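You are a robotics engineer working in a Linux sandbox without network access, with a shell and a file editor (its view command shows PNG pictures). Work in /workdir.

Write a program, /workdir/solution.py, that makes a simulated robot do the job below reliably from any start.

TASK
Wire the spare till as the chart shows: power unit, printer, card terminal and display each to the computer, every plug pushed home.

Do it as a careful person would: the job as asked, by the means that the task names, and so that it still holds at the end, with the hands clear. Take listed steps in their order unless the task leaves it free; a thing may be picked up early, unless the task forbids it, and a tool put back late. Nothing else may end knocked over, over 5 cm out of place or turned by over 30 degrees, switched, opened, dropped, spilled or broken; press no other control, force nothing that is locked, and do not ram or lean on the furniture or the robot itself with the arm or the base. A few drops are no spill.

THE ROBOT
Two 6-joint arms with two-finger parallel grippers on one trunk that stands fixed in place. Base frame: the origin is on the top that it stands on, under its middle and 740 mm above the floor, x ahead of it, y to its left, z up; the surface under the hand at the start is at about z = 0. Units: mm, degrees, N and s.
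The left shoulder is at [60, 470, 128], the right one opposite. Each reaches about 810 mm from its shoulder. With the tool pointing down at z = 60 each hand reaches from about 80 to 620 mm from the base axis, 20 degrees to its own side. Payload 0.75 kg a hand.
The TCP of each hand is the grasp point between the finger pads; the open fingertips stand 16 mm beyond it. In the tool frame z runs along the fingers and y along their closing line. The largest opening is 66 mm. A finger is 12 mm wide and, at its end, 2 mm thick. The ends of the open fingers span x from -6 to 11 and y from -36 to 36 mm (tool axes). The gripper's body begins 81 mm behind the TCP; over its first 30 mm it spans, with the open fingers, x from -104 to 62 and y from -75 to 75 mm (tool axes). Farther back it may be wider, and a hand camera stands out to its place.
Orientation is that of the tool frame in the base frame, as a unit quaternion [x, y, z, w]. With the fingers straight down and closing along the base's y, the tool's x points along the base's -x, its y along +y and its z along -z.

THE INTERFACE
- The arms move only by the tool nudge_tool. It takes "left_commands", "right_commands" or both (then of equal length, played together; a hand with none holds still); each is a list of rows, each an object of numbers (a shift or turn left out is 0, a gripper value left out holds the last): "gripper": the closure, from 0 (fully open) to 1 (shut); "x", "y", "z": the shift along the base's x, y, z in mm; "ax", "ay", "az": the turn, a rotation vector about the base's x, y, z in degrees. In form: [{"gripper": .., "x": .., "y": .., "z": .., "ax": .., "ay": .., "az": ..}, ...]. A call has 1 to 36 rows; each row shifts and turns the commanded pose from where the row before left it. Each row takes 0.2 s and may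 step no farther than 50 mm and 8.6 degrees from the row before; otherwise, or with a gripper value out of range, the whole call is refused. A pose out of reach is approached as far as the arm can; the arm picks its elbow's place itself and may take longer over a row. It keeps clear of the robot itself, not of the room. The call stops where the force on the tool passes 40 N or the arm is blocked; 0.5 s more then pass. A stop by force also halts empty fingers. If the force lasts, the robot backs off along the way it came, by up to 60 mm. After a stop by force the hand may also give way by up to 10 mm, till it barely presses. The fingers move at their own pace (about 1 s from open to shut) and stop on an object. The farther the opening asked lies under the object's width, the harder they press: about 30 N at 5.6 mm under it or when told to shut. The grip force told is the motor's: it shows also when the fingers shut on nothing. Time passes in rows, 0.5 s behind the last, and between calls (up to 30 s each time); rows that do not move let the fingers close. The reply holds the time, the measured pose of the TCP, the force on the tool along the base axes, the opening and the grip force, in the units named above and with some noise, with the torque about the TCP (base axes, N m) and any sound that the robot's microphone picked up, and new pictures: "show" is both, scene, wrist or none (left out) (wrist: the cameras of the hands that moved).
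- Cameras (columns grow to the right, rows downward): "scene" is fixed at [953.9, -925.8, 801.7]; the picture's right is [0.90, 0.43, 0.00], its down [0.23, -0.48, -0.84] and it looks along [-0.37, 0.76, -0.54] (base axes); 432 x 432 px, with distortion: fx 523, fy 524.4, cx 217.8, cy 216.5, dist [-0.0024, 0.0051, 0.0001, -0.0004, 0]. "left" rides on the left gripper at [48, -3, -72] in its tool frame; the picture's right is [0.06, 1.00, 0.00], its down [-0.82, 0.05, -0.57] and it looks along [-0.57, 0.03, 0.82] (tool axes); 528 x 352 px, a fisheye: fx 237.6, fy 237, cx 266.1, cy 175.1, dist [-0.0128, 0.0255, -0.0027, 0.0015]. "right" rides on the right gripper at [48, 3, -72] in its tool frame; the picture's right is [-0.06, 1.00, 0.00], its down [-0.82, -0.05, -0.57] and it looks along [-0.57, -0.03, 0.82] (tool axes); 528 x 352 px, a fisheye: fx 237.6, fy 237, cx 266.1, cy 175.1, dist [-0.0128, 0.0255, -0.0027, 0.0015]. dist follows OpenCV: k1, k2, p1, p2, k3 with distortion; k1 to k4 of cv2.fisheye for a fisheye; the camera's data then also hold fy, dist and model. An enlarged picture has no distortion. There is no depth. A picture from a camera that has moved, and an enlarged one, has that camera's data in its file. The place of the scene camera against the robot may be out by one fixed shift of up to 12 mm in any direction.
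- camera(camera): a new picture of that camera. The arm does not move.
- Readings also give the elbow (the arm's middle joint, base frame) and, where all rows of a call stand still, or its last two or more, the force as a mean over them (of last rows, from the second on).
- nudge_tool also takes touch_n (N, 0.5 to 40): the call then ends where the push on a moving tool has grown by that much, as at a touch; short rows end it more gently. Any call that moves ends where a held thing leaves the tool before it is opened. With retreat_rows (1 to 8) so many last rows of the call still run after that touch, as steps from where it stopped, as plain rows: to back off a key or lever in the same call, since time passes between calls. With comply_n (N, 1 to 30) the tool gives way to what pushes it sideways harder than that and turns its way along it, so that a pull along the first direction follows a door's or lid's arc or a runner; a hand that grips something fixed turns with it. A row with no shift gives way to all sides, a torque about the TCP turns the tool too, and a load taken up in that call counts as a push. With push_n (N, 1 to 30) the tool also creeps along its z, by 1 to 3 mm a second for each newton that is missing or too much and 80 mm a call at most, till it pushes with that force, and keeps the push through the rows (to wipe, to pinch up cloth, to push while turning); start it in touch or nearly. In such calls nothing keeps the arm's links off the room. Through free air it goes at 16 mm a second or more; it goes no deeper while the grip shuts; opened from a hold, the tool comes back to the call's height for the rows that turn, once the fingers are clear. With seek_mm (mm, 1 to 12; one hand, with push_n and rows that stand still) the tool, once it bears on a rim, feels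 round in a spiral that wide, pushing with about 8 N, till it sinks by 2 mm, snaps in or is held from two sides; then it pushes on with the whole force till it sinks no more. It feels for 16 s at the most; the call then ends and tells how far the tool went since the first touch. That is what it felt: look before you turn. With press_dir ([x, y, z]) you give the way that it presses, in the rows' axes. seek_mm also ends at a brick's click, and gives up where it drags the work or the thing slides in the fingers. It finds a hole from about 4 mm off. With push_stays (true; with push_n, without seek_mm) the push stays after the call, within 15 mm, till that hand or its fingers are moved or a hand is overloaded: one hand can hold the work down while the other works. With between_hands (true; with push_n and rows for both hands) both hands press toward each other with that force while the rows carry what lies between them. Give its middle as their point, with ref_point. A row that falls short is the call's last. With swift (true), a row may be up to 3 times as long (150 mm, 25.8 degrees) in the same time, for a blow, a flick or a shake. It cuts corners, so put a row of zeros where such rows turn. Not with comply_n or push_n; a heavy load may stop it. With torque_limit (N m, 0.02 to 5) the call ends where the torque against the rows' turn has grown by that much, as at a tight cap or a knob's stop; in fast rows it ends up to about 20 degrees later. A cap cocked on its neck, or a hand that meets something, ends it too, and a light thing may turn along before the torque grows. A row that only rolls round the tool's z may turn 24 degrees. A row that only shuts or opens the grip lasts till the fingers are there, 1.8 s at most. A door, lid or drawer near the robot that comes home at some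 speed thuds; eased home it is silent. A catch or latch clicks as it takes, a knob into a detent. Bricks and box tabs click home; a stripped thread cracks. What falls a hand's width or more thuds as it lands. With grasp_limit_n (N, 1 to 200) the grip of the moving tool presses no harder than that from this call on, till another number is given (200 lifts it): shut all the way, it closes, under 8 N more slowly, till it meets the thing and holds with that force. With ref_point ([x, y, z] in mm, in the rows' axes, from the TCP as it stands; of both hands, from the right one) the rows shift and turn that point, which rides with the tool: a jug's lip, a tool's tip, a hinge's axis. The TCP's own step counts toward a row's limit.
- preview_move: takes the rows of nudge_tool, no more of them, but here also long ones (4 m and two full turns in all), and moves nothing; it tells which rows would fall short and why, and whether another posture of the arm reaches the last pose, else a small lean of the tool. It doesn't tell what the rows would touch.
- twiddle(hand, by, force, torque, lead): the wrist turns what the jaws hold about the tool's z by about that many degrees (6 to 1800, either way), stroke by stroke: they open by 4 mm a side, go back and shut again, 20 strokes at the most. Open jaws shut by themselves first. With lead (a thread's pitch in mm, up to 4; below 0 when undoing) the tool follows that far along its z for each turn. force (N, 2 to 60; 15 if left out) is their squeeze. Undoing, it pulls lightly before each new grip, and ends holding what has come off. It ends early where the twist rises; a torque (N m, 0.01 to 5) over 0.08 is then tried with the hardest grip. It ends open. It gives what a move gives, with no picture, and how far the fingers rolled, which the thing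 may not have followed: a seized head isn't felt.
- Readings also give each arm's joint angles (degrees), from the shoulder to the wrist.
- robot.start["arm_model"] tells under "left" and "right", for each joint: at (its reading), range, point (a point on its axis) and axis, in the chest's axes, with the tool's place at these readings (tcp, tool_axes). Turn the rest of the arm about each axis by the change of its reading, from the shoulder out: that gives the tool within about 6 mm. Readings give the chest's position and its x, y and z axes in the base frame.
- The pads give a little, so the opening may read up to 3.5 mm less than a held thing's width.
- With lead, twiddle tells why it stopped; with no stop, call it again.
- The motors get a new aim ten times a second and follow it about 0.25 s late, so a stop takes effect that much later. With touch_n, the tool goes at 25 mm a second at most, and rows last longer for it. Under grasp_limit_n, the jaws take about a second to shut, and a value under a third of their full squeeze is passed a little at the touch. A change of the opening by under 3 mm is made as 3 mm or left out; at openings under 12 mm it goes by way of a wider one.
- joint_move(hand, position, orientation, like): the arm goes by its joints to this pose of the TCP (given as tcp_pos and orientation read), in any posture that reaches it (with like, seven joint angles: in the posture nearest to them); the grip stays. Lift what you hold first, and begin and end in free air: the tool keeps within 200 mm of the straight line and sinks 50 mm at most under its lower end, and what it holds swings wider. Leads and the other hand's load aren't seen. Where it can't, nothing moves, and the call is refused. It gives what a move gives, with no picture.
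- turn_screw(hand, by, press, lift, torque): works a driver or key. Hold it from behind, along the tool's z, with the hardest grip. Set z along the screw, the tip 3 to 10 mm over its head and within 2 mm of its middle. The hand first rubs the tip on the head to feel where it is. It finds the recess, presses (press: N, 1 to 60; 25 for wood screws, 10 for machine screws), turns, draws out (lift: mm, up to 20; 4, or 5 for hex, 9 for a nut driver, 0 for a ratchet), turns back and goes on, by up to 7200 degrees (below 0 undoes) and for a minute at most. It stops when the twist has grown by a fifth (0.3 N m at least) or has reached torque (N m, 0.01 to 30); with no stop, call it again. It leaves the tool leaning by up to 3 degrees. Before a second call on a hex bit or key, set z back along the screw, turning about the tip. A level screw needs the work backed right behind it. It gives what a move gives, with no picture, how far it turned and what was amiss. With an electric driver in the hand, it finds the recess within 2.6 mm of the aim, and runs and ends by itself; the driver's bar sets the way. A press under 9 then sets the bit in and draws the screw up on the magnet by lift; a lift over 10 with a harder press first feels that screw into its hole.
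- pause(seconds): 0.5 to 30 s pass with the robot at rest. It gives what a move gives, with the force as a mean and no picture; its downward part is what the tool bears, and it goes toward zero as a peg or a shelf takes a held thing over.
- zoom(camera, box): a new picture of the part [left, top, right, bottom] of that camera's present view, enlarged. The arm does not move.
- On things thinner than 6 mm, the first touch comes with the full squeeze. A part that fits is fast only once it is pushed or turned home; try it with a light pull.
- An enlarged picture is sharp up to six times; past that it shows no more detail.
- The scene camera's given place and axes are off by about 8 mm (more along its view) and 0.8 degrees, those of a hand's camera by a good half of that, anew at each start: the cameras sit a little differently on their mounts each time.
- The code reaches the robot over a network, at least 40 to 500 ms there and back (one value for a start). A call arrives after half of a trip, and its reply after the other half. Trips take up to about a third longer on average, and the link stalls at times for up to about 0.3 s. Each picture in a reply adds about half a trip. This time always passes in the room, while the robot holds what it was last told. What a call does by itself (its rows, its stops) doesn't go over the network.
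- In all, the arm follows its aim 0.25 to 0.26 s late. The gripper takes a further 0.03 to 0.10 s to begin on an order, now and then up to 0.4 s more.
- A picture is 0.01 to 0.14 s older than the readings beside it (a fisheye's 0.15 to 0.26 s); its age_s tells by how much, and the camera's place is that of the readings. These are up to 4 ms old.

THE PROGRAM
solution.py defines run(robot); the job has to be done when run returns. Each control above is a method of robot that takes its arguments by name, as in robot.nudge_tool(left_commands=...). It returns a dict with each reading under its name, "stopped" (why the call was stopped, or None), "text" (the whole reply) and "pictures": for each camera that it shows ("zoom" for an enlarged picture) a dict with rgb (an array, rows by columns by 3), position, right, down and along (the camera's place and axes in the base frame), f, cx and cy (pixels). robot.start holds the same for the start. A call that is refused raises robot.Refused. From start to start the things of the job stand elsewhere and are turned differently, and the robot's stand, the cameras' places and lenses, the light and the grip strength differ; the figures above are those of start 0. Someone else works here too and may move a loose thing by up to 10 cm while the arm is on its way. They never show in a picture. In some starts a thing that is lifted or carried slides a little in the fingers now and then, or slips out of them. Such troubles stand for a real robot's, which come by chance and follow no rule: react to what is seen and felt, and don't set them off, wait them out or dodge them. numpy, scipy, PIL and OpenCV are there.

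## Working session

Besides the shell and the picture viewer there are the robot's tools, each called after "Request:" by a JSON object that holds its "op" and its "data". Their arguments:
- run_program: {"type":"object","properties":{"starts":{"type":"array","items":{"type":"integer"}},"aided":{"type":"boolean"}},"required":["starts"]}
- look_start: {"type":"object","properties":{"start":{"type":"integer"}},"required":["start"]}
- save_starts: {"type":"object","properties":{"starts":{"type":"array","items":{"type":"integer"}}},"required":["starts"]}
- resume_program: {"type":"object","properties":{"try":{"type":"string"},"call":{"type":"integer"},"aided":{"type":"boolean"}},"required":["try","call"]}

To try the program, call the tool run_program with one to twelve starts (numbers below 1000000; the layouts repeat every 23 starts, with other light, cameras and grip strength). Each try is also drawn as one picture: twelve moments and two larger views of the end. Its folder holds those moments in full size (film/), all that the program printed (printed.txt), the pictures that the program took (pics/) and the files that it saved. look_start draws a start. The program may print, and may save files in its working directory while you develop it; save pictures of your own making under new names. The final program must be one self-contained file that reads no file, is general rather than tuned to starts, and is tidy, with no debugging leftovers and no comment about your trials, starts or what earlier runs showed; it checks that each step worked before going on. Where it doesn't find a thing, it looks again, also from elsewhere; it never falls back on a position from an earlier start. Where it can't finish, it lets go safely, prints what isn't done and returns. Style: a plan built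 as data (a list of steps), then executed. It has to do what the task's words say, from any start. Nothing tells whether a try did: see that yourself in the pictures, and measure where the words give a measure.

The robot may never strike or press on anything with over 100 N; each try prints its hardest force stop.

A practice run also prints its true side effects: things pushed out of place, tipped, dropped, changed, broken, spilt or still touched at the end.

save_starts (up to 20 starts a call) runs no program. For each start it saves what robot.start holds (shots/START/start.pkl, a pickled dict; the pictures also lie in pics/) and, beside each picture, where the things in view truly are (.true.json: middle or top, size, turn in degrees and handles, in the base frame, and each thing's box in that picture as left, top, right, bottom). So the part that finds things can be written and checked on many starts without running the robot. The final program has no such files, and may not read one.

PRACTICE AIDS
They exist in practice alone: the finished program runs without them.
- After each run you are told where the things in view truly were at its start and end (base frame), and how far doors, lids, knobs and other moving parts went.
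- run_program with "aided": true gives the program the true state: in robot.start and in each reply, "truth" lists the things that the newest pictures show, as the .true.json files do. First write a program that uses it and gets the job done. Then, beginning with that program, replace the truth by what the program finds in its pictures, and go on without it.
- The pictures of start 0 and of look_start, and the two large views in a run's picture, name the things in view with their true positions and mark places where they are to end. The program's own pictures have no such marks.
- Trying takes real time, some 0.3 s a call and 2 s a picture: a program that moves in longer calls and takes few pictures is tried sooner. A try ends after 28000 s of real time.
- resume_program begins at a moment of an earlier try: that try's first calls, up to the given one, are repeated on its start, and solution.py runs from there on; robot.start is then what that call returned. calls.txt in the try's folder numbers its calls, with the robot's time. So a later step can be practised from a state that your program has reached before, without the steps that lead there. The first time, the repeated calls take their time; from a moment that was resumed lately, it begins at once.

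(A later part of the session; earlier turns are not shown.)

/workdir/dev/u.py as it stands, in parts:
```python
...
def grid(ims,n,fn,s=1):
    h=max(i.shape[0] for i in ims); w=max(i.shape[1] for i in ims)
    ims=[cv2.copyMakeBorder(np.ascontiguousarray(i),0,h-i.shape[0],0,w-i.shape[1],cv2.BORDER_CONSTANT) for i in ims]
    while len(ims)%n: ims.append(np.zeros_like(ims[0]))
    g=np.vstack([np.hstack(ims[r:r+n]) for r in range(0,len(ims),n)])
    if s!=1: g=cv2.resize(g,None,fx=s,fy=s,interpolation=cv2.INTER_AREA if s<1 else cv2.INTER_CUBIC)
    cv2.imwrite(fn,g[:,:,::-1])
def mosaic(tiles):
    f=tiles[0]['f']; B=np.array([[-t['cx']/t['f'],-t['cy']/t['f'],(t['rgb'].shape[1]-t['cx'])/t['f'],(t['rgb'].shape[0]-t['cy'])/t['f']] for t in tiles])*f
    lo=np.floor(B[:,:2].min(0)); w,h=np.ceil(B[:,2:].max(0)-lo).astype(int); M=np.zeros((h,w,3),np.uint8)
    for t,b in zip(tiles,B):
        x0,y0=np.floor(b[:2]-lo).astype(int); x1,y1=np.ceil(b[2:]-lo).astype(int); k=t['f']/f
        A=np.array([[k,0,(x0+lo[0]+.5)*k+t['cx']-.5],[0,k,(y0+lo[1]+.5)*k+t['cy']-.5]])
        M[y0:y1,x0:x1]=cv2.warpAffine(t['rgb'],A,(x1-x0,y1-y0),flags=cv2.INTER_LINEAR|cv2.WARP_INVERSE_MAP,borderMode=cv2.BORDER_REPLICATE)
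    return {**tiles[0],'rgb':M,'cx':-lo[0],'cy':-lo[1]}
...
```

View /workdir/v/a.png

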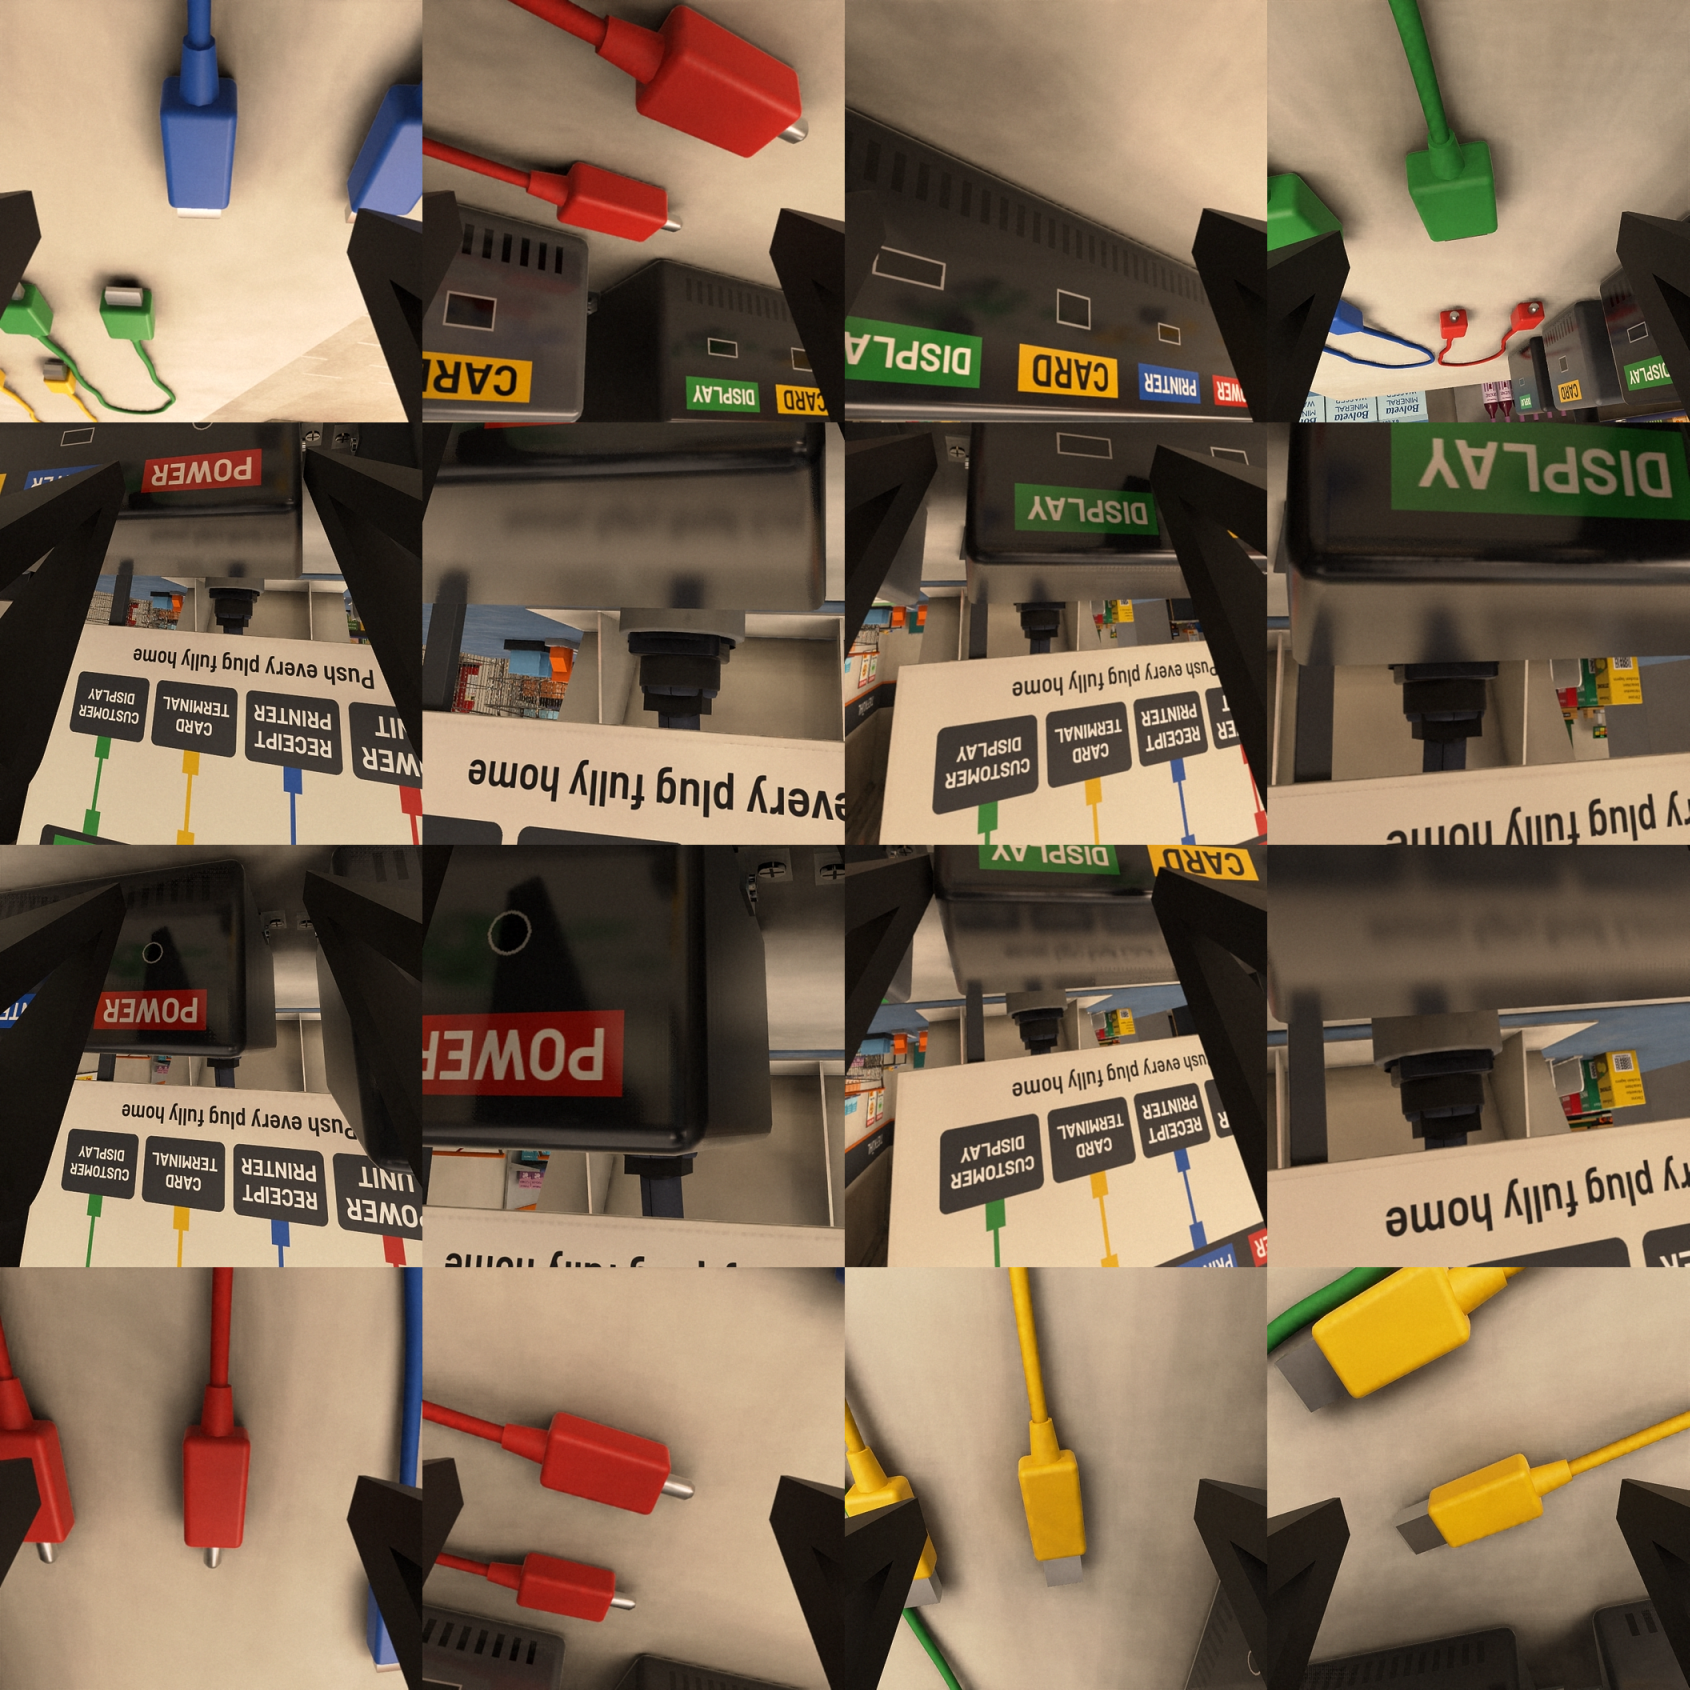

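```bash
cd /workdir; ls; ls dev runs | head -80; wc -l dev/*.py solution.py
```

```text
dev
pics
runs
shots
solution.py
start0
v
dev:
__pycache__
cal.pkl
cal.py
cal2.py
fing.py
h.py
kin.py
lay.py
u.py
vis.py

runs:
003_start1
004_start20
005_start13
005_start19
005_start3
005_start9
006_start0
007_start20
008_start20
009_start23
009_start24
009_start25
009_start26
009_start27
009_start28
009_start29
009_start30
009_start31
009_start32
009_start33
009_start34
010_start0
011_start0
   84 dev/cal.py
   25 dev/cal2.py
   46 dev/fing.py
   52 dev/h.py
   32 dev/kin.py
   29 dev/lay.py
   31 dev/u.py
  279 dev/vis.py
   26 solution.py
  604 total
```

```bash
cd /workdir; cat dev/vis.py
```

```text
import cv2
import numpy as np
from scipy.spatial.transform import Rotation as Rot
COLOURS = ("red", "blue", "yellow", "green")

def frame(R=np.eye(3), p=(0, 0, 0)):
    T = np.eye(4)
    T[:3, :3], T[:3, 3] = R, p
    return T

def apply(T, P):
    return np.asarray(P, float) @ T[:3, :3].T + T[:3, 3]

def inverse(T):
    return frame(T[:3, :3].T, -T[:3, :3].T @ T[:3, 3])

def white_gains(rgb):
    px = rgb[::3, ::3].reshape(-1, 3).astype(float)
    top = px.max(1)
    px = px[(top < 252) & (top > 60) & (px.min(1) > 0.6 * top)]
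    px = px[px.sum(1) >= np.percentile(px.sum(1), 60)]
    mean = np.median(px / px.mean(1, keepdims=True), axis=0)
    return (1 / mean).astype(np.float32)

HUES = {"red": (0, 27), "blue": (222, 36), "yellow": (52, 24), "green": (125, 44)}

def colourness(img, colour, relative=True):
    hue, sat, top = cv2.split(cv2.cvtColor(img, cv2.COLOR_RGB2HSV))
    middle, width = HUES[colour]
    member = np.clip((width - np.abs((hue - middle + 180) % 360 - 180)) / 8, 0, 1)
    return member * sat * top / (top + 30 if relative else 255)

class View:
    def __init__(self, pic, gains=None):
        self.rgb = np.asarray(pic["rgb"])
        self.img = self.rgb.astype(np.float32) * (white_gains(self.rgb) if gains is None else gains)
        self.focal = np.array([pic["f"], pic.get("fy", pic["f"])], float)
        self.centre = np.array([pic["cx"], pic["cy"]]) - 0.5
        self.fisheye = np.array(pic["dist"], float) if pic.get("model") == "fisheye" else None
        axes = np.array([pic["right"], pic["down"], pic["along"]], float).T
        self.told = self.pose = frame(Rot.from_matrix(axes).as_matrix(), pic["position"])
    def _warp(self, t):
        k, s = self.fisheye, t * t
        return 1 + s * (k[0] + s * (k[1] + s * (k[2] + s * k[3])))
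    def pixels(self, C):
        if self.fisheye is None:
            return C[..., :2] / np.maximum(C[..., 2:], 1e-3) * self.focal + self.centre
        r = np.maximum(np.hypot(C[..., 0], C[..., 1]), 1e-9)
        t = np.arctan2(r, C[..., 2])
        return C[..., :2] * (t * self._warp(t) / r)[..., None] * self.focal + self.centre
    def rays(self, uv):
        xy = (np.asarray(uv, float) - self.centre) / self.focal
        d = np.maximum(np.linalg.norm(xy, axis=-1, keepdims=True), 1e-9)
        t = np.arctan(d)
        if self.fisheye is not None:
            for _ in range(8):
                t = d / self._warp(t)
        return np.concatenate([xy / d * np.sin(t), np.cos(t)], -1)
    def project(self, P):
        return self.pixels(apply(inverse(self.pose), P))
    def at_height(self, uv, z):
        d = self.rays(uv) @ self.pose[:3, :3].T
        return self.pose[:3, 3] + d * (z - self.pose[2, 3]) / np.minimum(d[..., 2:], -1e-3)

def unit(v):
    v = np.asarray(v, float)
    return v / np.maximum(np.linalg.norm(v, axis=-1, keepdims=True), 1e-12)

def twist(x):
    return frame(Rot.from_rotvec(np.radians(x[3:6])).as_matrix(), x[:3])

def sample(img, uv, outside=np.nan):
    uv = np.asarray(uv, np.float32)
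    flat = uv.reshape(-1, 2)
    rows = np.resize(flat, (-(-len(flat) // 1024), 1024, 2))
    out = cv2.remap(img, rows, None, cv2.INTER_LINEAR, borderValue=(outside,) * 4)
    return out.reshape(-1, *img.shape[2:])[:len(flat)].reshape(uv.shape[:-1] + img.shape[2:])

def snap(signal, uv, normal, reach, blur=1.0):
    """Moves outline points along their normals to where the signal falls most steeply."""
    step = max(0.5, blur / 2)
    lag = np.arange(-4, 5) * step
    kernel = -lag * np.exp(-0.5 * (lag / blur) ** 2)
    kernel /= kernel[:4].sum()
    n = int(np.ceil(reach / step)) + 1
    t = np.arange(-n - 4, n + 5) * step
    profile = sample(signal, uv[:, None] + t[:, None] * normal[:, None])
    fall = np.nan_to_num(np.lib.stride_tricks.sliding_window_view(profile, 9, axis=1) @ kernel)
    t = t[4:-4]
    k = 1 + np.argmax((fall * (1 - 0.4 * (t / t[-1]) ** 2))[:, 1:-1], axis=1)
    a, b, c = (fall[np.arange(len(uv)), k + d] for d in (-1, 0, 1))
    shift = t[k] + step * np.clip(0.5 * (c - a) / np.maximum(2 * b - a - c, 1e-9), -1, 1)
    return uv + shift[:, None] * normal, np.where((b >= a) & (b >= c), b, 0)

def solve(residuals, x, spread, scale=1.0, rounds=4, mean=0.0):
    """Robust Gauss-Newton fit with a Gaussian prior. Gives the values and their covariance."""
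    x, spread = np.array(x, float), np.asarray(spread, float)
    for _ in range(rounds):
        r = residuals(x) / scale
        J = np.stack([(residuals(x + d) / scale - r) * 1e3 for d in np.eye(len(x)) * 1e-3], 1)
        step = np.zeros(len(x))
        for _ in range(4):
            w = 1 / (1 + ((r + J @ step) / 2) ** 2)
            A = J.T @ (J * w[:, None]) + np.diag(spread ** -2)
            step = -np.linalg.solve(A, J.T @ (w * r) + (x - mean) / spread ** 2)
        x += step
    return x, np.linalg.inv(A)

def outline_in(view, T, points, along, outward):
    """Pixels and outward image normals of outline points; T takes them to the camera's frame."""
    uv = view.pixels(apply(T, points))
    tangent = unit(view.pixels(apply(T, points + 0.1 * along)) - uv)
    normal = tangent[:, ::-1] * [1, -1]
    side = np.sum(normal * (view.pixels(apply(T, points + 0.1 * outward)) - uv), 1)
    return uv, normal * np.where(side < 0, -1, 1)[:, None]

def edge(a, b, outward, n):
    a, b = np.asarray(a, float), np.asarray(b, float)
    t = (np.arange(n)[:, None] + 0.5) / n
    return np.stack([a + t * (b - a), np.tile(unit(b - a), (n, 1)), np.tile(outward, (n, 1))])

LABEL_HALF, LABEL_UP, SOCKET_Z = np.array([20.0, 6.5]), 20.0, 32.0
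BODY_HALF = {c: np.array([14, 10.5 if c == "green" else 8, 6.0]) for c in COLOURS}
TIP = {"red": (10, 2.75, 2.75), "blue": (9, 6, 2.5), "yellow": (13, 5.8, 4), "green": (9, 7, 2.3)}
ROUNDING, RELIEF = 2.0, 12.0
SIGNS = np.array([[x, y, z] for x in (-1, 1) for y in (-1, 1) for z in (-1, 1)], float)

def flat(x, y, z, yaw, roll=0.0):
    return frame(Rot.from_euler("xz", [roll, yaw], degrees=True).as_matrix(), (x, y, z))

def label_outline():
    """In the socket's frame: x into the device, y to the left, z up."""
    w, h = LABEL_HALF
    return np.concatenate([e for s in (-1, 1) for e in (
        edge([0, 1 - w, LABEL_UP + s * h], [0, w - 1, LABEL_UP + s * h], [0, 0, s], 14),
        edge([0, s * w, LABEL_UP + 1 - h], [0, s * w, LABEL_UP + h - 1], [0, s, 0], 6))], 1)

def ray_gap(eye, points, a, b):
    """Distance of the rays from the eye through the points from the segment a-b."""
    d = unit(points - eye)
    on = np.linspace(a, b, 8) - eye
    return np.linalg.norm(np.cross(d[:, None], on), axis=2).min(1)

def body_outline(colour, eye):
    """Silhouette of a plug's body from the eye, in the plug's frame: x towards the tip, z up."""
    half = BODY_HALF[colour]
    corners = SIGNS * (half - ROUNDING)
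    axis = unit(-eye)
    side = unit(np.cross(axis, [0.9, 0.4, 0.01]))
    local = (corners - eye) @ np.array([side, np.cross(axis, side), axis]).T
    ring = corners[cv2.convexHull((local[:, :2] / local[:, 2:]).astype(np.float32), returnPoints=False)[:, 0]]
    edges = []
    for a, b in zip(ring, np.roll(ring, -1, 0)):
        n = unit(np.cross(a - eye, b - eye))
        n *= np.sign(n @ a)
        edges.append(edge(a + ROUNDING * n, b + ROUNDING * n, n, max(2, int(np.linalg.norm(np.cross(b - a, axis)) / 1.2))))
    edges = np.concatenate(edges, 1)
    length, w, h = TIP[colour]
    keep = ray_gap(eye, edges[0], [-half[0], 0, 0], [-half[0] - RELIEF, 0, 0]) > 4.6
    d = edges[0] - eye
    d[np.abs(d) < 1e-6] = 1e-6
    t = (np.array([[half[0], -w - .6, -h - .6], [half[0] + length, w + .6, h + .6]])[:, None] - eye) / d
    keep &= t.min(0).max(1) > t.max(0).min(1)
    return edges[:, keep]

class Patch:
    def __init__(self, view, point, radius):
        self.view = view
        C = apply(inverse(view.pose), point)
        uv = view.pixels(C + SIGNS * radius)
        size = view.img.shape[1::-1]
        self.low = np.clip(uv.min(0) - 12, 0, np.array(size) - 2).astype(int)
        high = np.clip(uv.max(0) + 12, self.low + 2, size).astype(int)
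        self.img = view.img[self.low[1]:high[1], self.low[0]:high[0]]
        self.scale = view.focal[0] / (np.linalg.norm(C) if view.fisheye is not None else max(C[2], 1))

def fit_outline(patch, signal, pose, outline, spread, reaches, floor, hidden=None):
    """Refines an object's pose on the edges of a signal. Gives it with the share of edges found."""
    view, x = patch.view, np.zeros(6)
    to_camera = inverse(view.pose) @ pose
    for reach in reaches:
        T = to_camera @ twist(x)
        E = outline(inverse(T)[:3, 3])
        uv, normal = outline_in(view, T, *E)
        px = max(1.5, reach * patch.scale)
        found, strength = snap(signal, uv - patch.low, normal, px, max(0.8, px / 8))
        found += patch.low
        good = strength > max(floor, 0.35 * np.percentile(strength, 75))
        if hidden is not None:
            good &= sample(hidden, found, 1) == 0
        if good.sum() < 6:
            return pose, 0.0
        def residuals(x):
            return np.sum((view.pixels(apply(to_camera @ twist(x), E[0][good])) - found[good]) * normal[good], 1)
        x, _ = solve(residuals, x, spread, max(0.4, px / 6), 2)
    patch.edges = (E[0][good], found[good], normal[good])
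    return pose @ twist(x), np.sum(np.abs(residuals(x)) < max(0.9, 0.45 * patch.scale)) / len(uv)

def fit_label(view, colour, pose, spread=(8, 8, 1, .3, .3, 8), hidden=None):
    patch = Patch(view, apply(pose, [0, 0, LABEL_UP]), 26)
    k = int(np.clip(2.5 * patch.scale, 2, 15)) | 1
    signal = cv2.morphologyEx(colourness(patch.img, colour, False), cv2.MORPH_CLOSE, np.ones((k, k)))
    return fit_outline(patch, signal, pose, lambda eye: label_outline(), spread, (4, 2, 1), 0.04, hidden) + (patch,)

def fit_plug(view, colour, pose, spread=(8, 8, .5, .5, .5, 15), hidden=None):
    patch = Patch(view, pose[:3, 3], 22)
    return fit_outline(patch, colourness(patch.img, colour), pose, lambda eye: body_outline(colour, eye), spread, (5, 3, 1.5, .8), 0.08, hidden) + (patch,)

def find_labels(view):
    labels = []
    for colour in COLOURS:
        mask = cv2.morphologyEx((colourness(view.img, colour) > 0.24).astype(np.uint8), cv2.MORPH_CLOSE, np.ones((5, 5)))
        for contour in cv2.findContours(mask, cv2.RETR_LIST, cv2.CHAIN_APPROX_SIMPLE)[0]:
            m = cv2.moments(cv2.convexHull(contour))
            if m["m00"] < 40: continue
            uv = np.array([m["m10"], m["m01"]]) / m["m00"]
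            a = 0.5 * np.arctan2(2 * m["mu11"], m["mu20"] - m["mu02"])
            p, q = view.at_height([uv, uv + [np.cos(a), np.sin(a)]], SOCKET_Z + LABEL_UP)
            if not (-100 < p[0] < 750 and abs(p[1]) < 700): continue
            inward = np.cross(q - p, [0, 0, 1])
            inward *= np.sign(inward @ (p - view.pose[:3, 3]))
            pose = flat(p[0], p[1], SOCKET_Z, np.degrees(np.arctan2(inward[1], inward[0])))
            area = cv2.contourArea(cv2.convexHull(view.project(apply(pose, label_outline()[0])).astype(np.float32)))
            if not 0.4 * area < m["m00"] < 2 * area: continue
            pose, share, _ = fit_label(view, colour, pose)
            E = label_outline()
            around = np.nanmedian(sample(view.img, view.project(apply(pose, E[0] + 3.5 * E[2]))).max(1))
            if share > 0.5 and around < 150: labels.append((colour, pose, share))
    return labels

def hull_mask(view, solids, grow=0, mask=None):
    """Marks the picture's pixels that convex solids (points in the base frame) cover."""
    mask = np.zeros(view.img.shape[:2], np.uint8) if mask is None else mask
    for points in solids:
        hull = cv2.convexHull(np.clip(view.project(points), -1e4, 1e4).round().astype(np.int32))
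        cv2.fillConvexPoly(mask, hull, 1)
        if grow:
            cv2.polylines(mask, [hull], True, 1, int(2 * grow))
    return mask

def finger_slabs(gap):
    z = np.array([16, 8, 0, -10, -20, -30, -40, -50, -57])
    depth = 16 - z
    front, rear = -1.5 - 0.364 * depth, 8.4 + 0.196 * depth + 0.2 * np.maximum(depth - 35, 0)
    inner, outer = gap / 2 + 0.075 * depth, gap / 2 + np.minimum(1.7 + 0.447 * depth, 26)
    rings = [[[(x, s * y, z[i]) for x in (front[i], rear[i]) for y in (inner[i], outer[i])] for i in range(len(z))] for s in (-1, 1)]
    return [np.array(a + b) for ring in rings for a, b in zip(ring, ring[1:])]

def plug_probes(colour):
    half = BODY_HALF[colour]
    body = [(x, y, 0, 1.0) for x in (-11, -5.5, 0, 5.5, 10) for y in (2 - half[1], 0, half[1] - 2)]
    tail = [(-x, 0, 0, 1.5) for x in (17, 21, 25, 29)]
    clear = [(x, s * y, 0, -0.6) for s in (-1, 1) for x, y in ((-24, 8), (-30, 8), (-7, half[1] + 7), (7, half[1] + 7), (22, 6))]
    return np.array(body + tail + clear + [(20, 0, 0, -2), (25, 0, 0, -1)])

def find_plugs(view, colour, hidden, within, count=2):
    mask = ((colourness(view.img, colour) > 0.24) & (hidden == 0)).astype(np.uint8)
    mask = cv2.morphologyEx(mask, cv2.MORPH_CLOSE, np.ones((3, 3)))
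    soft = cv2.GaussianBlur(np.where(hidden, np.float32(0.4), mask), (0, 0), 1.2)
    probes = plug_probes(colour)
    grid = np.array([(x, y, 0) for x in range(-12, 13, 2) for y in range(-12, 13, 2)])
    turned = np.array([apply(flat(0, 0, 0, yaw), probes[:, :3]) for yaw in range(0, 360, 10)])
    plugs = []
    for _ in range(count + 3):
        v, u = np.nonzero(mask)
        uv = np.stack([u, v], 1)
        if not len(uv): break
        P = view.at_height(uv, 6)
        thickness = cv2.distanceTransform(mask, cv2.DIST_L2, 5)[v, u] * np.linalg.norm(P - view.pose[:3, 3], axis=1) / view.focal[0]
        thickness *= within(P)
        if thickness.max() < 4.4: break
        middle = P[thickness.argmax()]
        scores = sample(soft, view.project(middle + grid[:, None, None] + turned), 0.4) @ probes[:, 3]
        i, j = np.unravel_index(scores.argmax(), scores.shape)
        pose, share, patch = fit_plug(view, colour, flat(*(middle + grid[i]), 10 * j), hidden=hidden)
        score = sample(soft, view.project(apply(pose, probes[:, :3])), 0.4) @ probes[:, 3] / 21
        if share > 0.3 and score > 0.5: plugs.append((pose, share, score))
        mask &= 1 - hull_mask(view, [apply(pose, SIGNS * BODY_HALF[colour]), middle + 4 * SIGNS])
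    return sorted(plugs, key=lambda p: -p[1] - p[2])[:count]
```

```bash
cd /workdir; cat dev/kin.py dev/h.py dev/u.py dev/cal.py; cat solution.py
```

```text
import numpy as np
from scipy.spatial.transform import Rotation as Rot
def Rx(a): c,s=np.cos(a),np.sin(a); return np.array([[1,0,0],[0,c,-s],[0,s,c]])
def Ry(a): c,s=np.cos(a),np.sin(a); return np.array([[c,0,s],[0,1,0],[-s,0,c]])
def Rz(a): c,s=np.cos(a),np.sin(a); return np.array([[c,-s,0],[s,c,0],[0,0,1]])
L1,L2,L3,BEND=305.9,300.0,199.7,np.radians(11.24)
SH={'left':np.array([60,470,128.0]),'right':np.array([60,-470,128.0])}
SG={'left':np.array([-1,1,1,-1,1,-1]),'right':np.ones(6)}
LO=np.radians([-175,-104,2,-175,-105,-175]); HI=np.radians([175,70,178,175,126,175])
def qof(r,h): return np.radians(np.delete(r[h+'_joint angles'],2))*SG[h]
def fk(h,q,par=None,full=False):
    l1,l2,l3,b=par if par is not None else (L1,L2,L3,BEND)
    A=Rz(q[0]); B=A@Ry(q[1]+b); e=SH[h]+B[:,2]*l1
    C=A@Ry(q[1]+q[2]); w=e+C[:,2]*l2
    D=C@Rz(q[3]); E=D@Ry(q[4]); R=E@Rz(q[5]); p=w+R[:,2]*l3
    if full: return p,R,[SH[h],SH[h],e,w,w,w],[A[:,2],A[:,1],A[:,1],C[:,2],D[:,1],E[:,2]]
    return p,R
def jac(h,q,pt=None):
    p,R,P,A=fk(h,q,full=True)
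    if pt is not None: p=p+R@pt
    return np.array([np.r_[np.cross(a,p-o),a] for o,a in zip(P,A)]).T
def ik(h,p,R):
    w=p-R[:,2]*L3-SH[h]; d=np.linalg.norm(w)
    if d>L1+L2-0.01: return None
    q0=np.arctan2(w[1],w[0]); bend=np.arccos((d*d-L1*L1-L2*L2)/(2*L1*L2))
    up=np.arctan2(np.hypot(w[0],w[1]),w[2])-np.arctan2(L2*np.sin(bend),L1+L2*np.cos(bend))
    M=(Rz(q0)@Ry(up+bend)).T@R
    return np.array([q0,up-BEND,bend+BEND,np.arctan2(M[1,2],M[0,2]),np.arccos(np.clip(M[2,2],-1,1)),np.arctan2(M[2,1],-M[2,0])])
def pose(r,h): return np.array(r[h+'_tcp_pos']),Rot.from_quat(r[h+'_orientation']).as_matrix()
def tool(head,lean=0):
    "head: direction of the tool's -x; lean>0: wrist moves ahead"
    return Rz(np.radians(head))@Ry(np.radians(180+lean))
import pickle,numpy as np,traceback
from kin import *
np.set_printoptions(precision=2,suppress=True,linewidth=170)
class H:
    def __init__(s,robot):
        s.robot=robot; s.r=robot.start; s.log=[('start',{},robot.start)]
        s.cmd={h:pose(s.r,h) for h in SH}
    def call(s,name,**k):
        r=getattr(s.robot,name)(**k); s.log.append((name,k,r))
        if 'left_tcp_pos' in r or 'right_tcp_pos' in r: s.r={**s.r,**r}
        return r
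    def rows(s,h,p,R,step=30,turn=7):
        p0,R0=s.cmd[h]; d=np.array(p)-p0; w=np.degrees(Rot.from_matrix(R@R0.T).as_rotvec())
        n=max(1,int(np.ceil(max(np.linalg.norm(d)/step,np.linalg.norm(w)/turn))))
        s.cmd[h]=(np.array(p,float),R)
        return [dict(zip(['x','y','z','ax','ay','az'],map(float,np.r_[d,w]/n))) for _ in range(n)]
    def go(s,h,p,R,step=30,turn=7,still=0,**k):
        rows=s.rows(h,p,R,step,turn)+[{'x':0}]*still
        r=s.call('nudge_tool',**{h+'_commands':rows},**k); s.show(h); return r
    def grip(s,h,g,**k):
        r=s.call('nudge_tool',**{h+'_commands':[{'gripper':g}]},**k); s.show(h); return r
    def show(s,h):
        r=s.r; p,R=pose(r,h); pc,Rc=s.cmd[h]; qc=ik(h,pc,Rc)
        print(len(s.log)-1,'t%.1f'%r['clock'],p,'err',p-pc,'dq',np.degrees(qof(r,h)-qc) if qc is not None else None,'F',r[h+'_ft_force'],'g',r[h+'_grip_width'],r[h+'_finger_force'],r['stopped'] or '')
def wrap(f):
    def run(robot):
        s=H(robot)
        try: f(s)
        except Exception: traceback.print_exc(); print(traceback.format_exc())
        pickle.dump(s.log,open('log.pkl','wb'))
        print(' '*3000)
    return run
def jgo(s,targets,**k):
    "joint-space move of one or both hands"
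    q0={h:ik(h,*s.cmd[h]) for h in targets}
    n=1
    while True:
        ok=True; rows={}
        for h,q in targets.items():
            P=[s.cmd[h]]+[fk(h,q0[h]+(q-q0[h])*t) for t in np.linspace(0,1,n+1)[1:]]
            D=np.array([np.r_[b[0]-a[0],np.degrees(Rot.from_matrix(b[1]@a[1].T).as_rotvec())] for a,b in zip(P,P[1:])])
            ok&=np.linalg.norm(D[:,:3],axis=1).max()<40 and np.linalg.norm(D[:,3:],axis=1).max()<8
            rows[h]=[dict(zip(['x','y','z','ax','ay','az'],map(float,d))) for d in D]+[{'x':0}]*3
        if ok: break
        n+=1
    for h,q in targets.items(): s.cmd[h]=fk(h,q)
    for a in range(0,n+3,36):
        r=s.call('nudge_tool',**{h+'_commands':rows[h][a:a+36] for h in rows},**(k if a+36>=n+3 else {}))
    for h in targets: s.show(h)
    s.log[-1][1]['q']=dict(targets)
    return r
def park(h): return np.radians([45 if h=='left' else -45,-12,95,0,95,0])
import pickle,json,cv2,numpy as np
from scipy.spatial.transform import Rotation as Rot
np.set_printoptions(precision=2,suppress=True,linewidth=170)
def start(i): return pickle.load(open(f'/workdir/shots/{i}/start.pkl','rb'))
def truth(i):
    T={}
    for c in ['scene','left','right']:
        for t in json.load(open(f'/workdir/shots/{i}/pics/000_{c}.true.json'))['things']:
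            T[(t['name'],tuple(t.get('centre',t.get('top',[]))))]=t
    return list(T.values())
def ray(p,u,v):
    d=np.array([(u-p['cx'])/p['f'],(v-p['cy'])/p.get('fy',p['f']),1.0])
    return np.array([p['right'],p['down'],p['along']]).T@d
def hit(p,u,v,ax,val):
    d=ray(p,u,v); return p['position']+d*(val-p['position'][ax])/d[ax]
def grid(ims,n,fn,s=1):
    h=max(i.shape[0] for i in ims); w=max(i.shape[1] for i in ims)
    ims=[cv2.copyMakeBorder(np.ascontiguousarray(i),0,h-i.shape[0],0,w-i.shape[1],cv2.BORDER_CONSTANT) for i in ims]
    while len(ims)%n: ims.append(np.zeros_like(ims[0]))
    g=np.vstack([np.hstack(ims[r:r+n]) for r in range(0,len(ims),n)])
    if s!=1: g=cv2.resize(g,None,fx=s,fy=s,interpolation=cv2.INTER_AREA if s<1 else cv2.INTER_CUBIC)
    cv2.imwrite(fn,g[:,:,::-1])
def mosaic(tiles):
    f=tiles[0]['f']; B=np.array([[-t['cx']/t['f'],-t['cy']/t['f'],(t['rgb'].shape[1]-t['cx'])/t['f'],(t['rgb'].shape[0]-t['cy'])/t['f']] for t in tiles])*f
    lo=np.floor(B[:,:2].min(0)); w,h=np.ceil(B[:,2:].max(0)-lo).astype(int); M=np.zeros((h,w,3),np.uint8)
    for t,b in zip(tiles,B):
        x0,y0=np.floor(b[:2]-lo).astype(int); x1,y1=np.ceil(b[2:]-lo).astype(int); k=t['f']/f
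        A=np.array([[k,0,(x0+lo[0]+.5)*k+t['cx']-.5],[0,k,(y0+lo[1]+.5)*k+t['cy']-.5]])
        M[y0:y1,x0:x1]=cv2.warpAffine(t['rgb'],A,(x1-x0,y1-y0),flags=cv2.INTER_LINEAR|cv2.WARP_INVERSE_MAP,borderMode=cv2.BORDER_REPLICATE)
    return {**tiles[0],'rgb':M,'cx':-lo[0],'cy':-lo[1]}
def yawof(T): return np.degrees(np.arctan2(T[1,0],T[0,0]))
from u import *; from vis import *; from kin import *
import sys
def nominal(h):
    s=1 if h=='right' else -1
    return frame(Rot.from_matrix([[-.0607*s,-.8162,-.5746],[.9982,-.0499*s,-.0347*s],[0,-.5756,.8177]]).as_matrix(),[48.3,2.9*s,-72])
def fingers(g):
    xr,xf,sr,sf,th,so,si=8.42,-1.48,.196,.364,1.7,.447,.1
    E=[]
    for s in (-1,1):
        y=g/2
        E+=[edge([xr+2*sr,s*(y+th+2*so),14],[xr+26*sr,s*(y+th+26*so),-10],[1,0,.5],12),edge([xr-1,s*y,16],[xf+1,s*y,16],[0,-s,0],8),edge([xf-2*sf,s*(y+2*si),14],[xf-30*sf,s*(y+30*si),-14],[0,-s,0],10)]
    return np.concatenate(E,1)
def mount(h,V):
    x=np.zeros(6)
    for reach in (40,25,12,6,3):
      obs=[]
      for v,g in V:
        uv,n=outline_in(v,inverse(nominal(h)@twist(x)),*fingers(g)); p,w=snap(-np.log(v.img.max(2)+25),uv,n,reach,max(1,reach/10)); obs.append((p,n*(w>.3)[:,None]))
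      def res(x): return np.concatenate([((v.pixels(apply(inverse(nominal(h)@twist(x)),fingers(g)[0]))-p)*n).sum(1) for (v,g),(p,n) in zip(V,obs)])
      x,_=solve(res,x,[2.2,2.2,5.5,.35,.35,.35],max(.5,reach/8),2)
    return nominal(h)@twist(x)
def align(v,cloud,hid):
    D={}
    for c in COLOURS:
        d=np.minimum(cv2.distanceTransform((colourness(v.img,c)<.24).astype(np.uint8),cv2.DIST_L2,3),14); d[hid>0]=9; D[c]=d
    def cost(Ts):
        tot=0
        for c,(P,w) in cloud.items():
            C=np.einsum('kji,knj->kni',Ts[:,:3,:3],P[None]-Ts[:,None,:3,3])
            tot=tot+sample(D[c],v.pixels(C),9)@(w*np.minimum(1,250/np.linalg.norm(P-v.pose[:3,3],axis=1))**2)
        return tot
    X=np.array([[0,0,z,a,b,c] for a in np.arange(-12,13,1.5) for b in np.arange(-12,13,1.5) for c in (-4,0,4) for z in (-12,12)],float)
    rng=np.random.default_rng(0); sp=np.array([15,15,15,4,4,4]); piv=frame(p=[0,0,200])
    Ts=np.array([twist(x) for x in X]); T=v.pose@Ts[np.argmin(cost(v.pose@Ts))]
    for k in (1,.7,.5,.35,.25,.15,.1):
        Ts=np.array([T]+[T@piv@twist(x)@inverse(piv) for x in rng.normal(size=(120,6))*k*np.array([3,3,8,3,3,2])]); T=Ts[np.argmin(cost(Ts))]
    return T
def locate(v,marks,hid,spread):
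    for it in range(2):
        obs=[]
        for kind,c,T in marks:
            C=apply(inverse(v.pose),T[:3,3]+([0,0,20] if kind=='l' else 0)); uv=v.pixels(C)
            if C[2]<.45*np.linalg.norm(C) or sample(hid,uv[None],1)[0] or v.focal[0]/np.linalg.norm(C)<.7: continue
            P,sh,pa=(fit_label if kind=='l' else fit_plug)(v,c,T,(5,5,5,3,3,3),hid)
            if sh>.55: obs.append((kind,c,T,pa.edges))
        if not obs: return None,[],0
        def res(x): 
            Ti=inverse(v.pose@twist(x)); return np.concatenate([((v.pixels(apply(Ti@T,E[0]))-E[1])*E[2]).sum(1) for _,_,T,E in obs])
        x,cov=solve(res,np.zeros(6),spread,1.0); e=np.median(np.abs(res(x))); v.pose=v.pose@twist(x)
    return cov,obs,e
if __name__=='__main__':
 OUT={}
 for s in range(23,35):
  L=pickle.load(open(f'../runs/009_start{s}/log.pkl','rb'))
  sv=View(mosaic([r['pictures']['zoom'] for n,k,r in L[2:18]]),white_gains(L[1][2]['pictures']['scene']['rgb']))
  lab=find_labels(sv); fx=np.median([l[1][0,3] for l in lab]); sg=1 if fx>300 else -1
  hid=hull_mask(sv,[apply(T,label_outline()[0]) for c,T,_ in lab],3)
  within=lambda P:(abs((P[:,0]-fx)*sg-145)<155)&(abs(P[:,1])<650)
  marks=[];A=[];B=[]
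  for c in COLOURS:
    F=sorted(find_plugs(sv,c,hid,within),key=lambda p:p[0][0,3]); TT=sorted([t for t in truth(s%23) if t['name']==c+' plug'],key=lambda t:t['centre'][0])
    for i,t in enumerate(TT):
      T=flat(*t['centre'],t['yaw']+90)@frame(p=[(12-TIP[c][0])/2,0,0]); marks.append(('p',c,T))
      if len(F)==2 and F[i][1]>.5: A.append(T[:3,3]); B.append(sv.project(F[i][0][:3,3]))
  x,_=solve(lambda x:(sv.pixels(apply(inverse(sv.pose@twist(x)),np.array(A)))-B).ravel(),np.zeros(6),[12,12,18,.6,.6,.6],1.0); sv.pose=sv.pose@twist(x)
  lab=sorted(find_labels(sv),key=lambda l:l[1][1,3]); fx=np.median([l[1][0,3] for l in lab])
  print(s,x,' '.join('%s(%.0f,%.0f)'%(c[0],T[0,3],T[1,3]) for c,T,sh in lab))
  marks+=[('l',c,flat(*T[:2,3],32,180 if sg>0 else 0)) for c,T,_ in lab]
  cloud={}
  for c in COLOURS:
    vv,uu=np.nonzero((colourness(sv.img,c)>.3)&(hid==0)); P=sv.at_height(np.stack([uu,vv],1),3); P=P[within(P)]; P=P[np.unique((P//6).astype(int),axis=0,return_index=True)[1]]
    Q=np.concatenate([apply(T,[(0,y,z) for y in range(-16,17,8) for z in (16,24)]) for k,cc,T in marks if k=='l' and cc==c])
    cloud[c]=(np.r_[P,Q],np.r_[np.ones(len(P)),3*np.ones(len(Q))])
  for h in SH:
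    G=white_gains(L[0][2]['pictures'][h]['rgb'])
    M=mount(h,[(View(r['pictures']['zoom'],G),L[i-1][2][h+'_grip_width']) for i,(n,k,r) in enumerate(L) if n=='zoom' and k['camera']==h])
    for n,k,r in L[2:]:
      if h in r['pictures']:
        v=View(r['pictures'][h],G); Th=frame(*pose(r,h)[::-1]); v.pose=Th@M
        hd=hull_mask(v,[apply(Th,p) for p in finger_slabs(66)],3)
        yy,xx=np.indices(hd.shape); hd[np.hypot(xx-v.centre[0],yy-v.centre[1])>255]=1
        v.pose=align(v,cloud,hd); cov,obs,e=locate(v,marks,hd,[20,20,20,6,6,6])
        if cov is not None: OUT.setdefault((s,h),[]).append(dict(q=ik(h,*pose(r,h)),Th=Th,M=M,cam=v.pose,cov=cov,n=[o[0] for o in obs],e=e,r={a:b for a,b in r.items() if a.startswith(h)}))
 pickle.dump(OUT,open('cal.pkl','wb'))
import sys; sys.path.insert(0,'/workdir/dev')
from h import *
@wrap
def run(s):
    jgo(s,{'right':park('right')})
    def shot(h,p,hd,lean,tag,boxes):
        p=np.array(p,float)+[0,0,5]
        while np.linalg.norm(p+[0,0,35]-tool(hd,lean)[:,2]*L3-SH[h])>600 and lean>-38: lean-=2
        while np.linalg.norm(p+[0,0,35]-tool(hd,lean)[:,2]*L3-SH[h])>600: p[:2]+=(SH[h]-p)[:2]*.003
        jgo(s,{h:ik(h,p+[0,0,35],tool(hd,lean))})
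        if not boxes: return
        s.go(h,p,tool(hd,lean),step=8,still=3)
        for b in boxes: s.call('zoom',camera=h,box=b); s.log[-1][1]['tag']=tag
        s.go(h,p+[0,0,35],tool(hd,lean))
    B=[[166,30,366,230]]; S=[[146,112,386,352],[196,150,336,290]]
    L='left';R='right'
    shot(L,[480,152,120],-87,0,'',[])
    shot(L,[504,160,32],-87,0,'red',B); shot(L,[514,152,35],-160,-10,'red',B)
    shot(L,[567,118,35],-74,-28,'blue',B); shot(L,[572,113,35],-150,-30,'blue',B)
    shot(L,[520,10,35],-140,-33,'green',B)
    shot(L,[475,76,50],180,-12,'lgreen',S); shot(L,[478,24,55],180,-20,'lyellow',S)
    shot(L,[470,200,150],-150,0,'',[]); jgo(s,{L:park(L)})
    shot(R,[480,-180,120],90,0,'',[])
    shot(R,[484,-120,32],98,0,'yellow',B); shot(R,[494,-114,35],170,-5,'yellow',B)
    shot(R,[517,-8,35],103,-30,'green',B)
    shot(R,[475,-80,50],180,-12,'lred',S); shot(R,[478,-29,55],180,-20,'lblue',S)
```

View /workdir/start0/pics/000_scene.png

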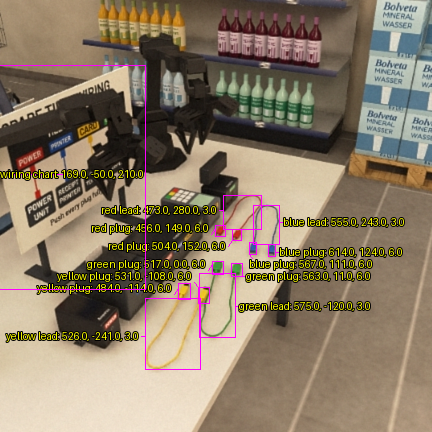

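```bash
cd /workdir/dev; python -c "
from u import *
L=pickle.load(open('../runs/011_start0/log.pkl','rb'))
ims=[]
for i,(n,k,r) in enumerate(L):
    if n=='zoom':
        im=r['pictures']['zoom']['rgb'].copy(); cv2.putText(im,'%d %s'%(i,k.get('tag')),(5,25),0,.8,(255,0,255),2); ims.append(im)
print(len(ims))
grid(ims,4,'../v/a.png',.66)
L=pickle.load(open('../runs/009_start23/log.pkl','rb'))
m=mosaic([r['pictures']['zoom'] for n,k,r in L[2:18]])
grid([m['rgb']],1,'../v/b.png',.7)
"
```

```text
16
```

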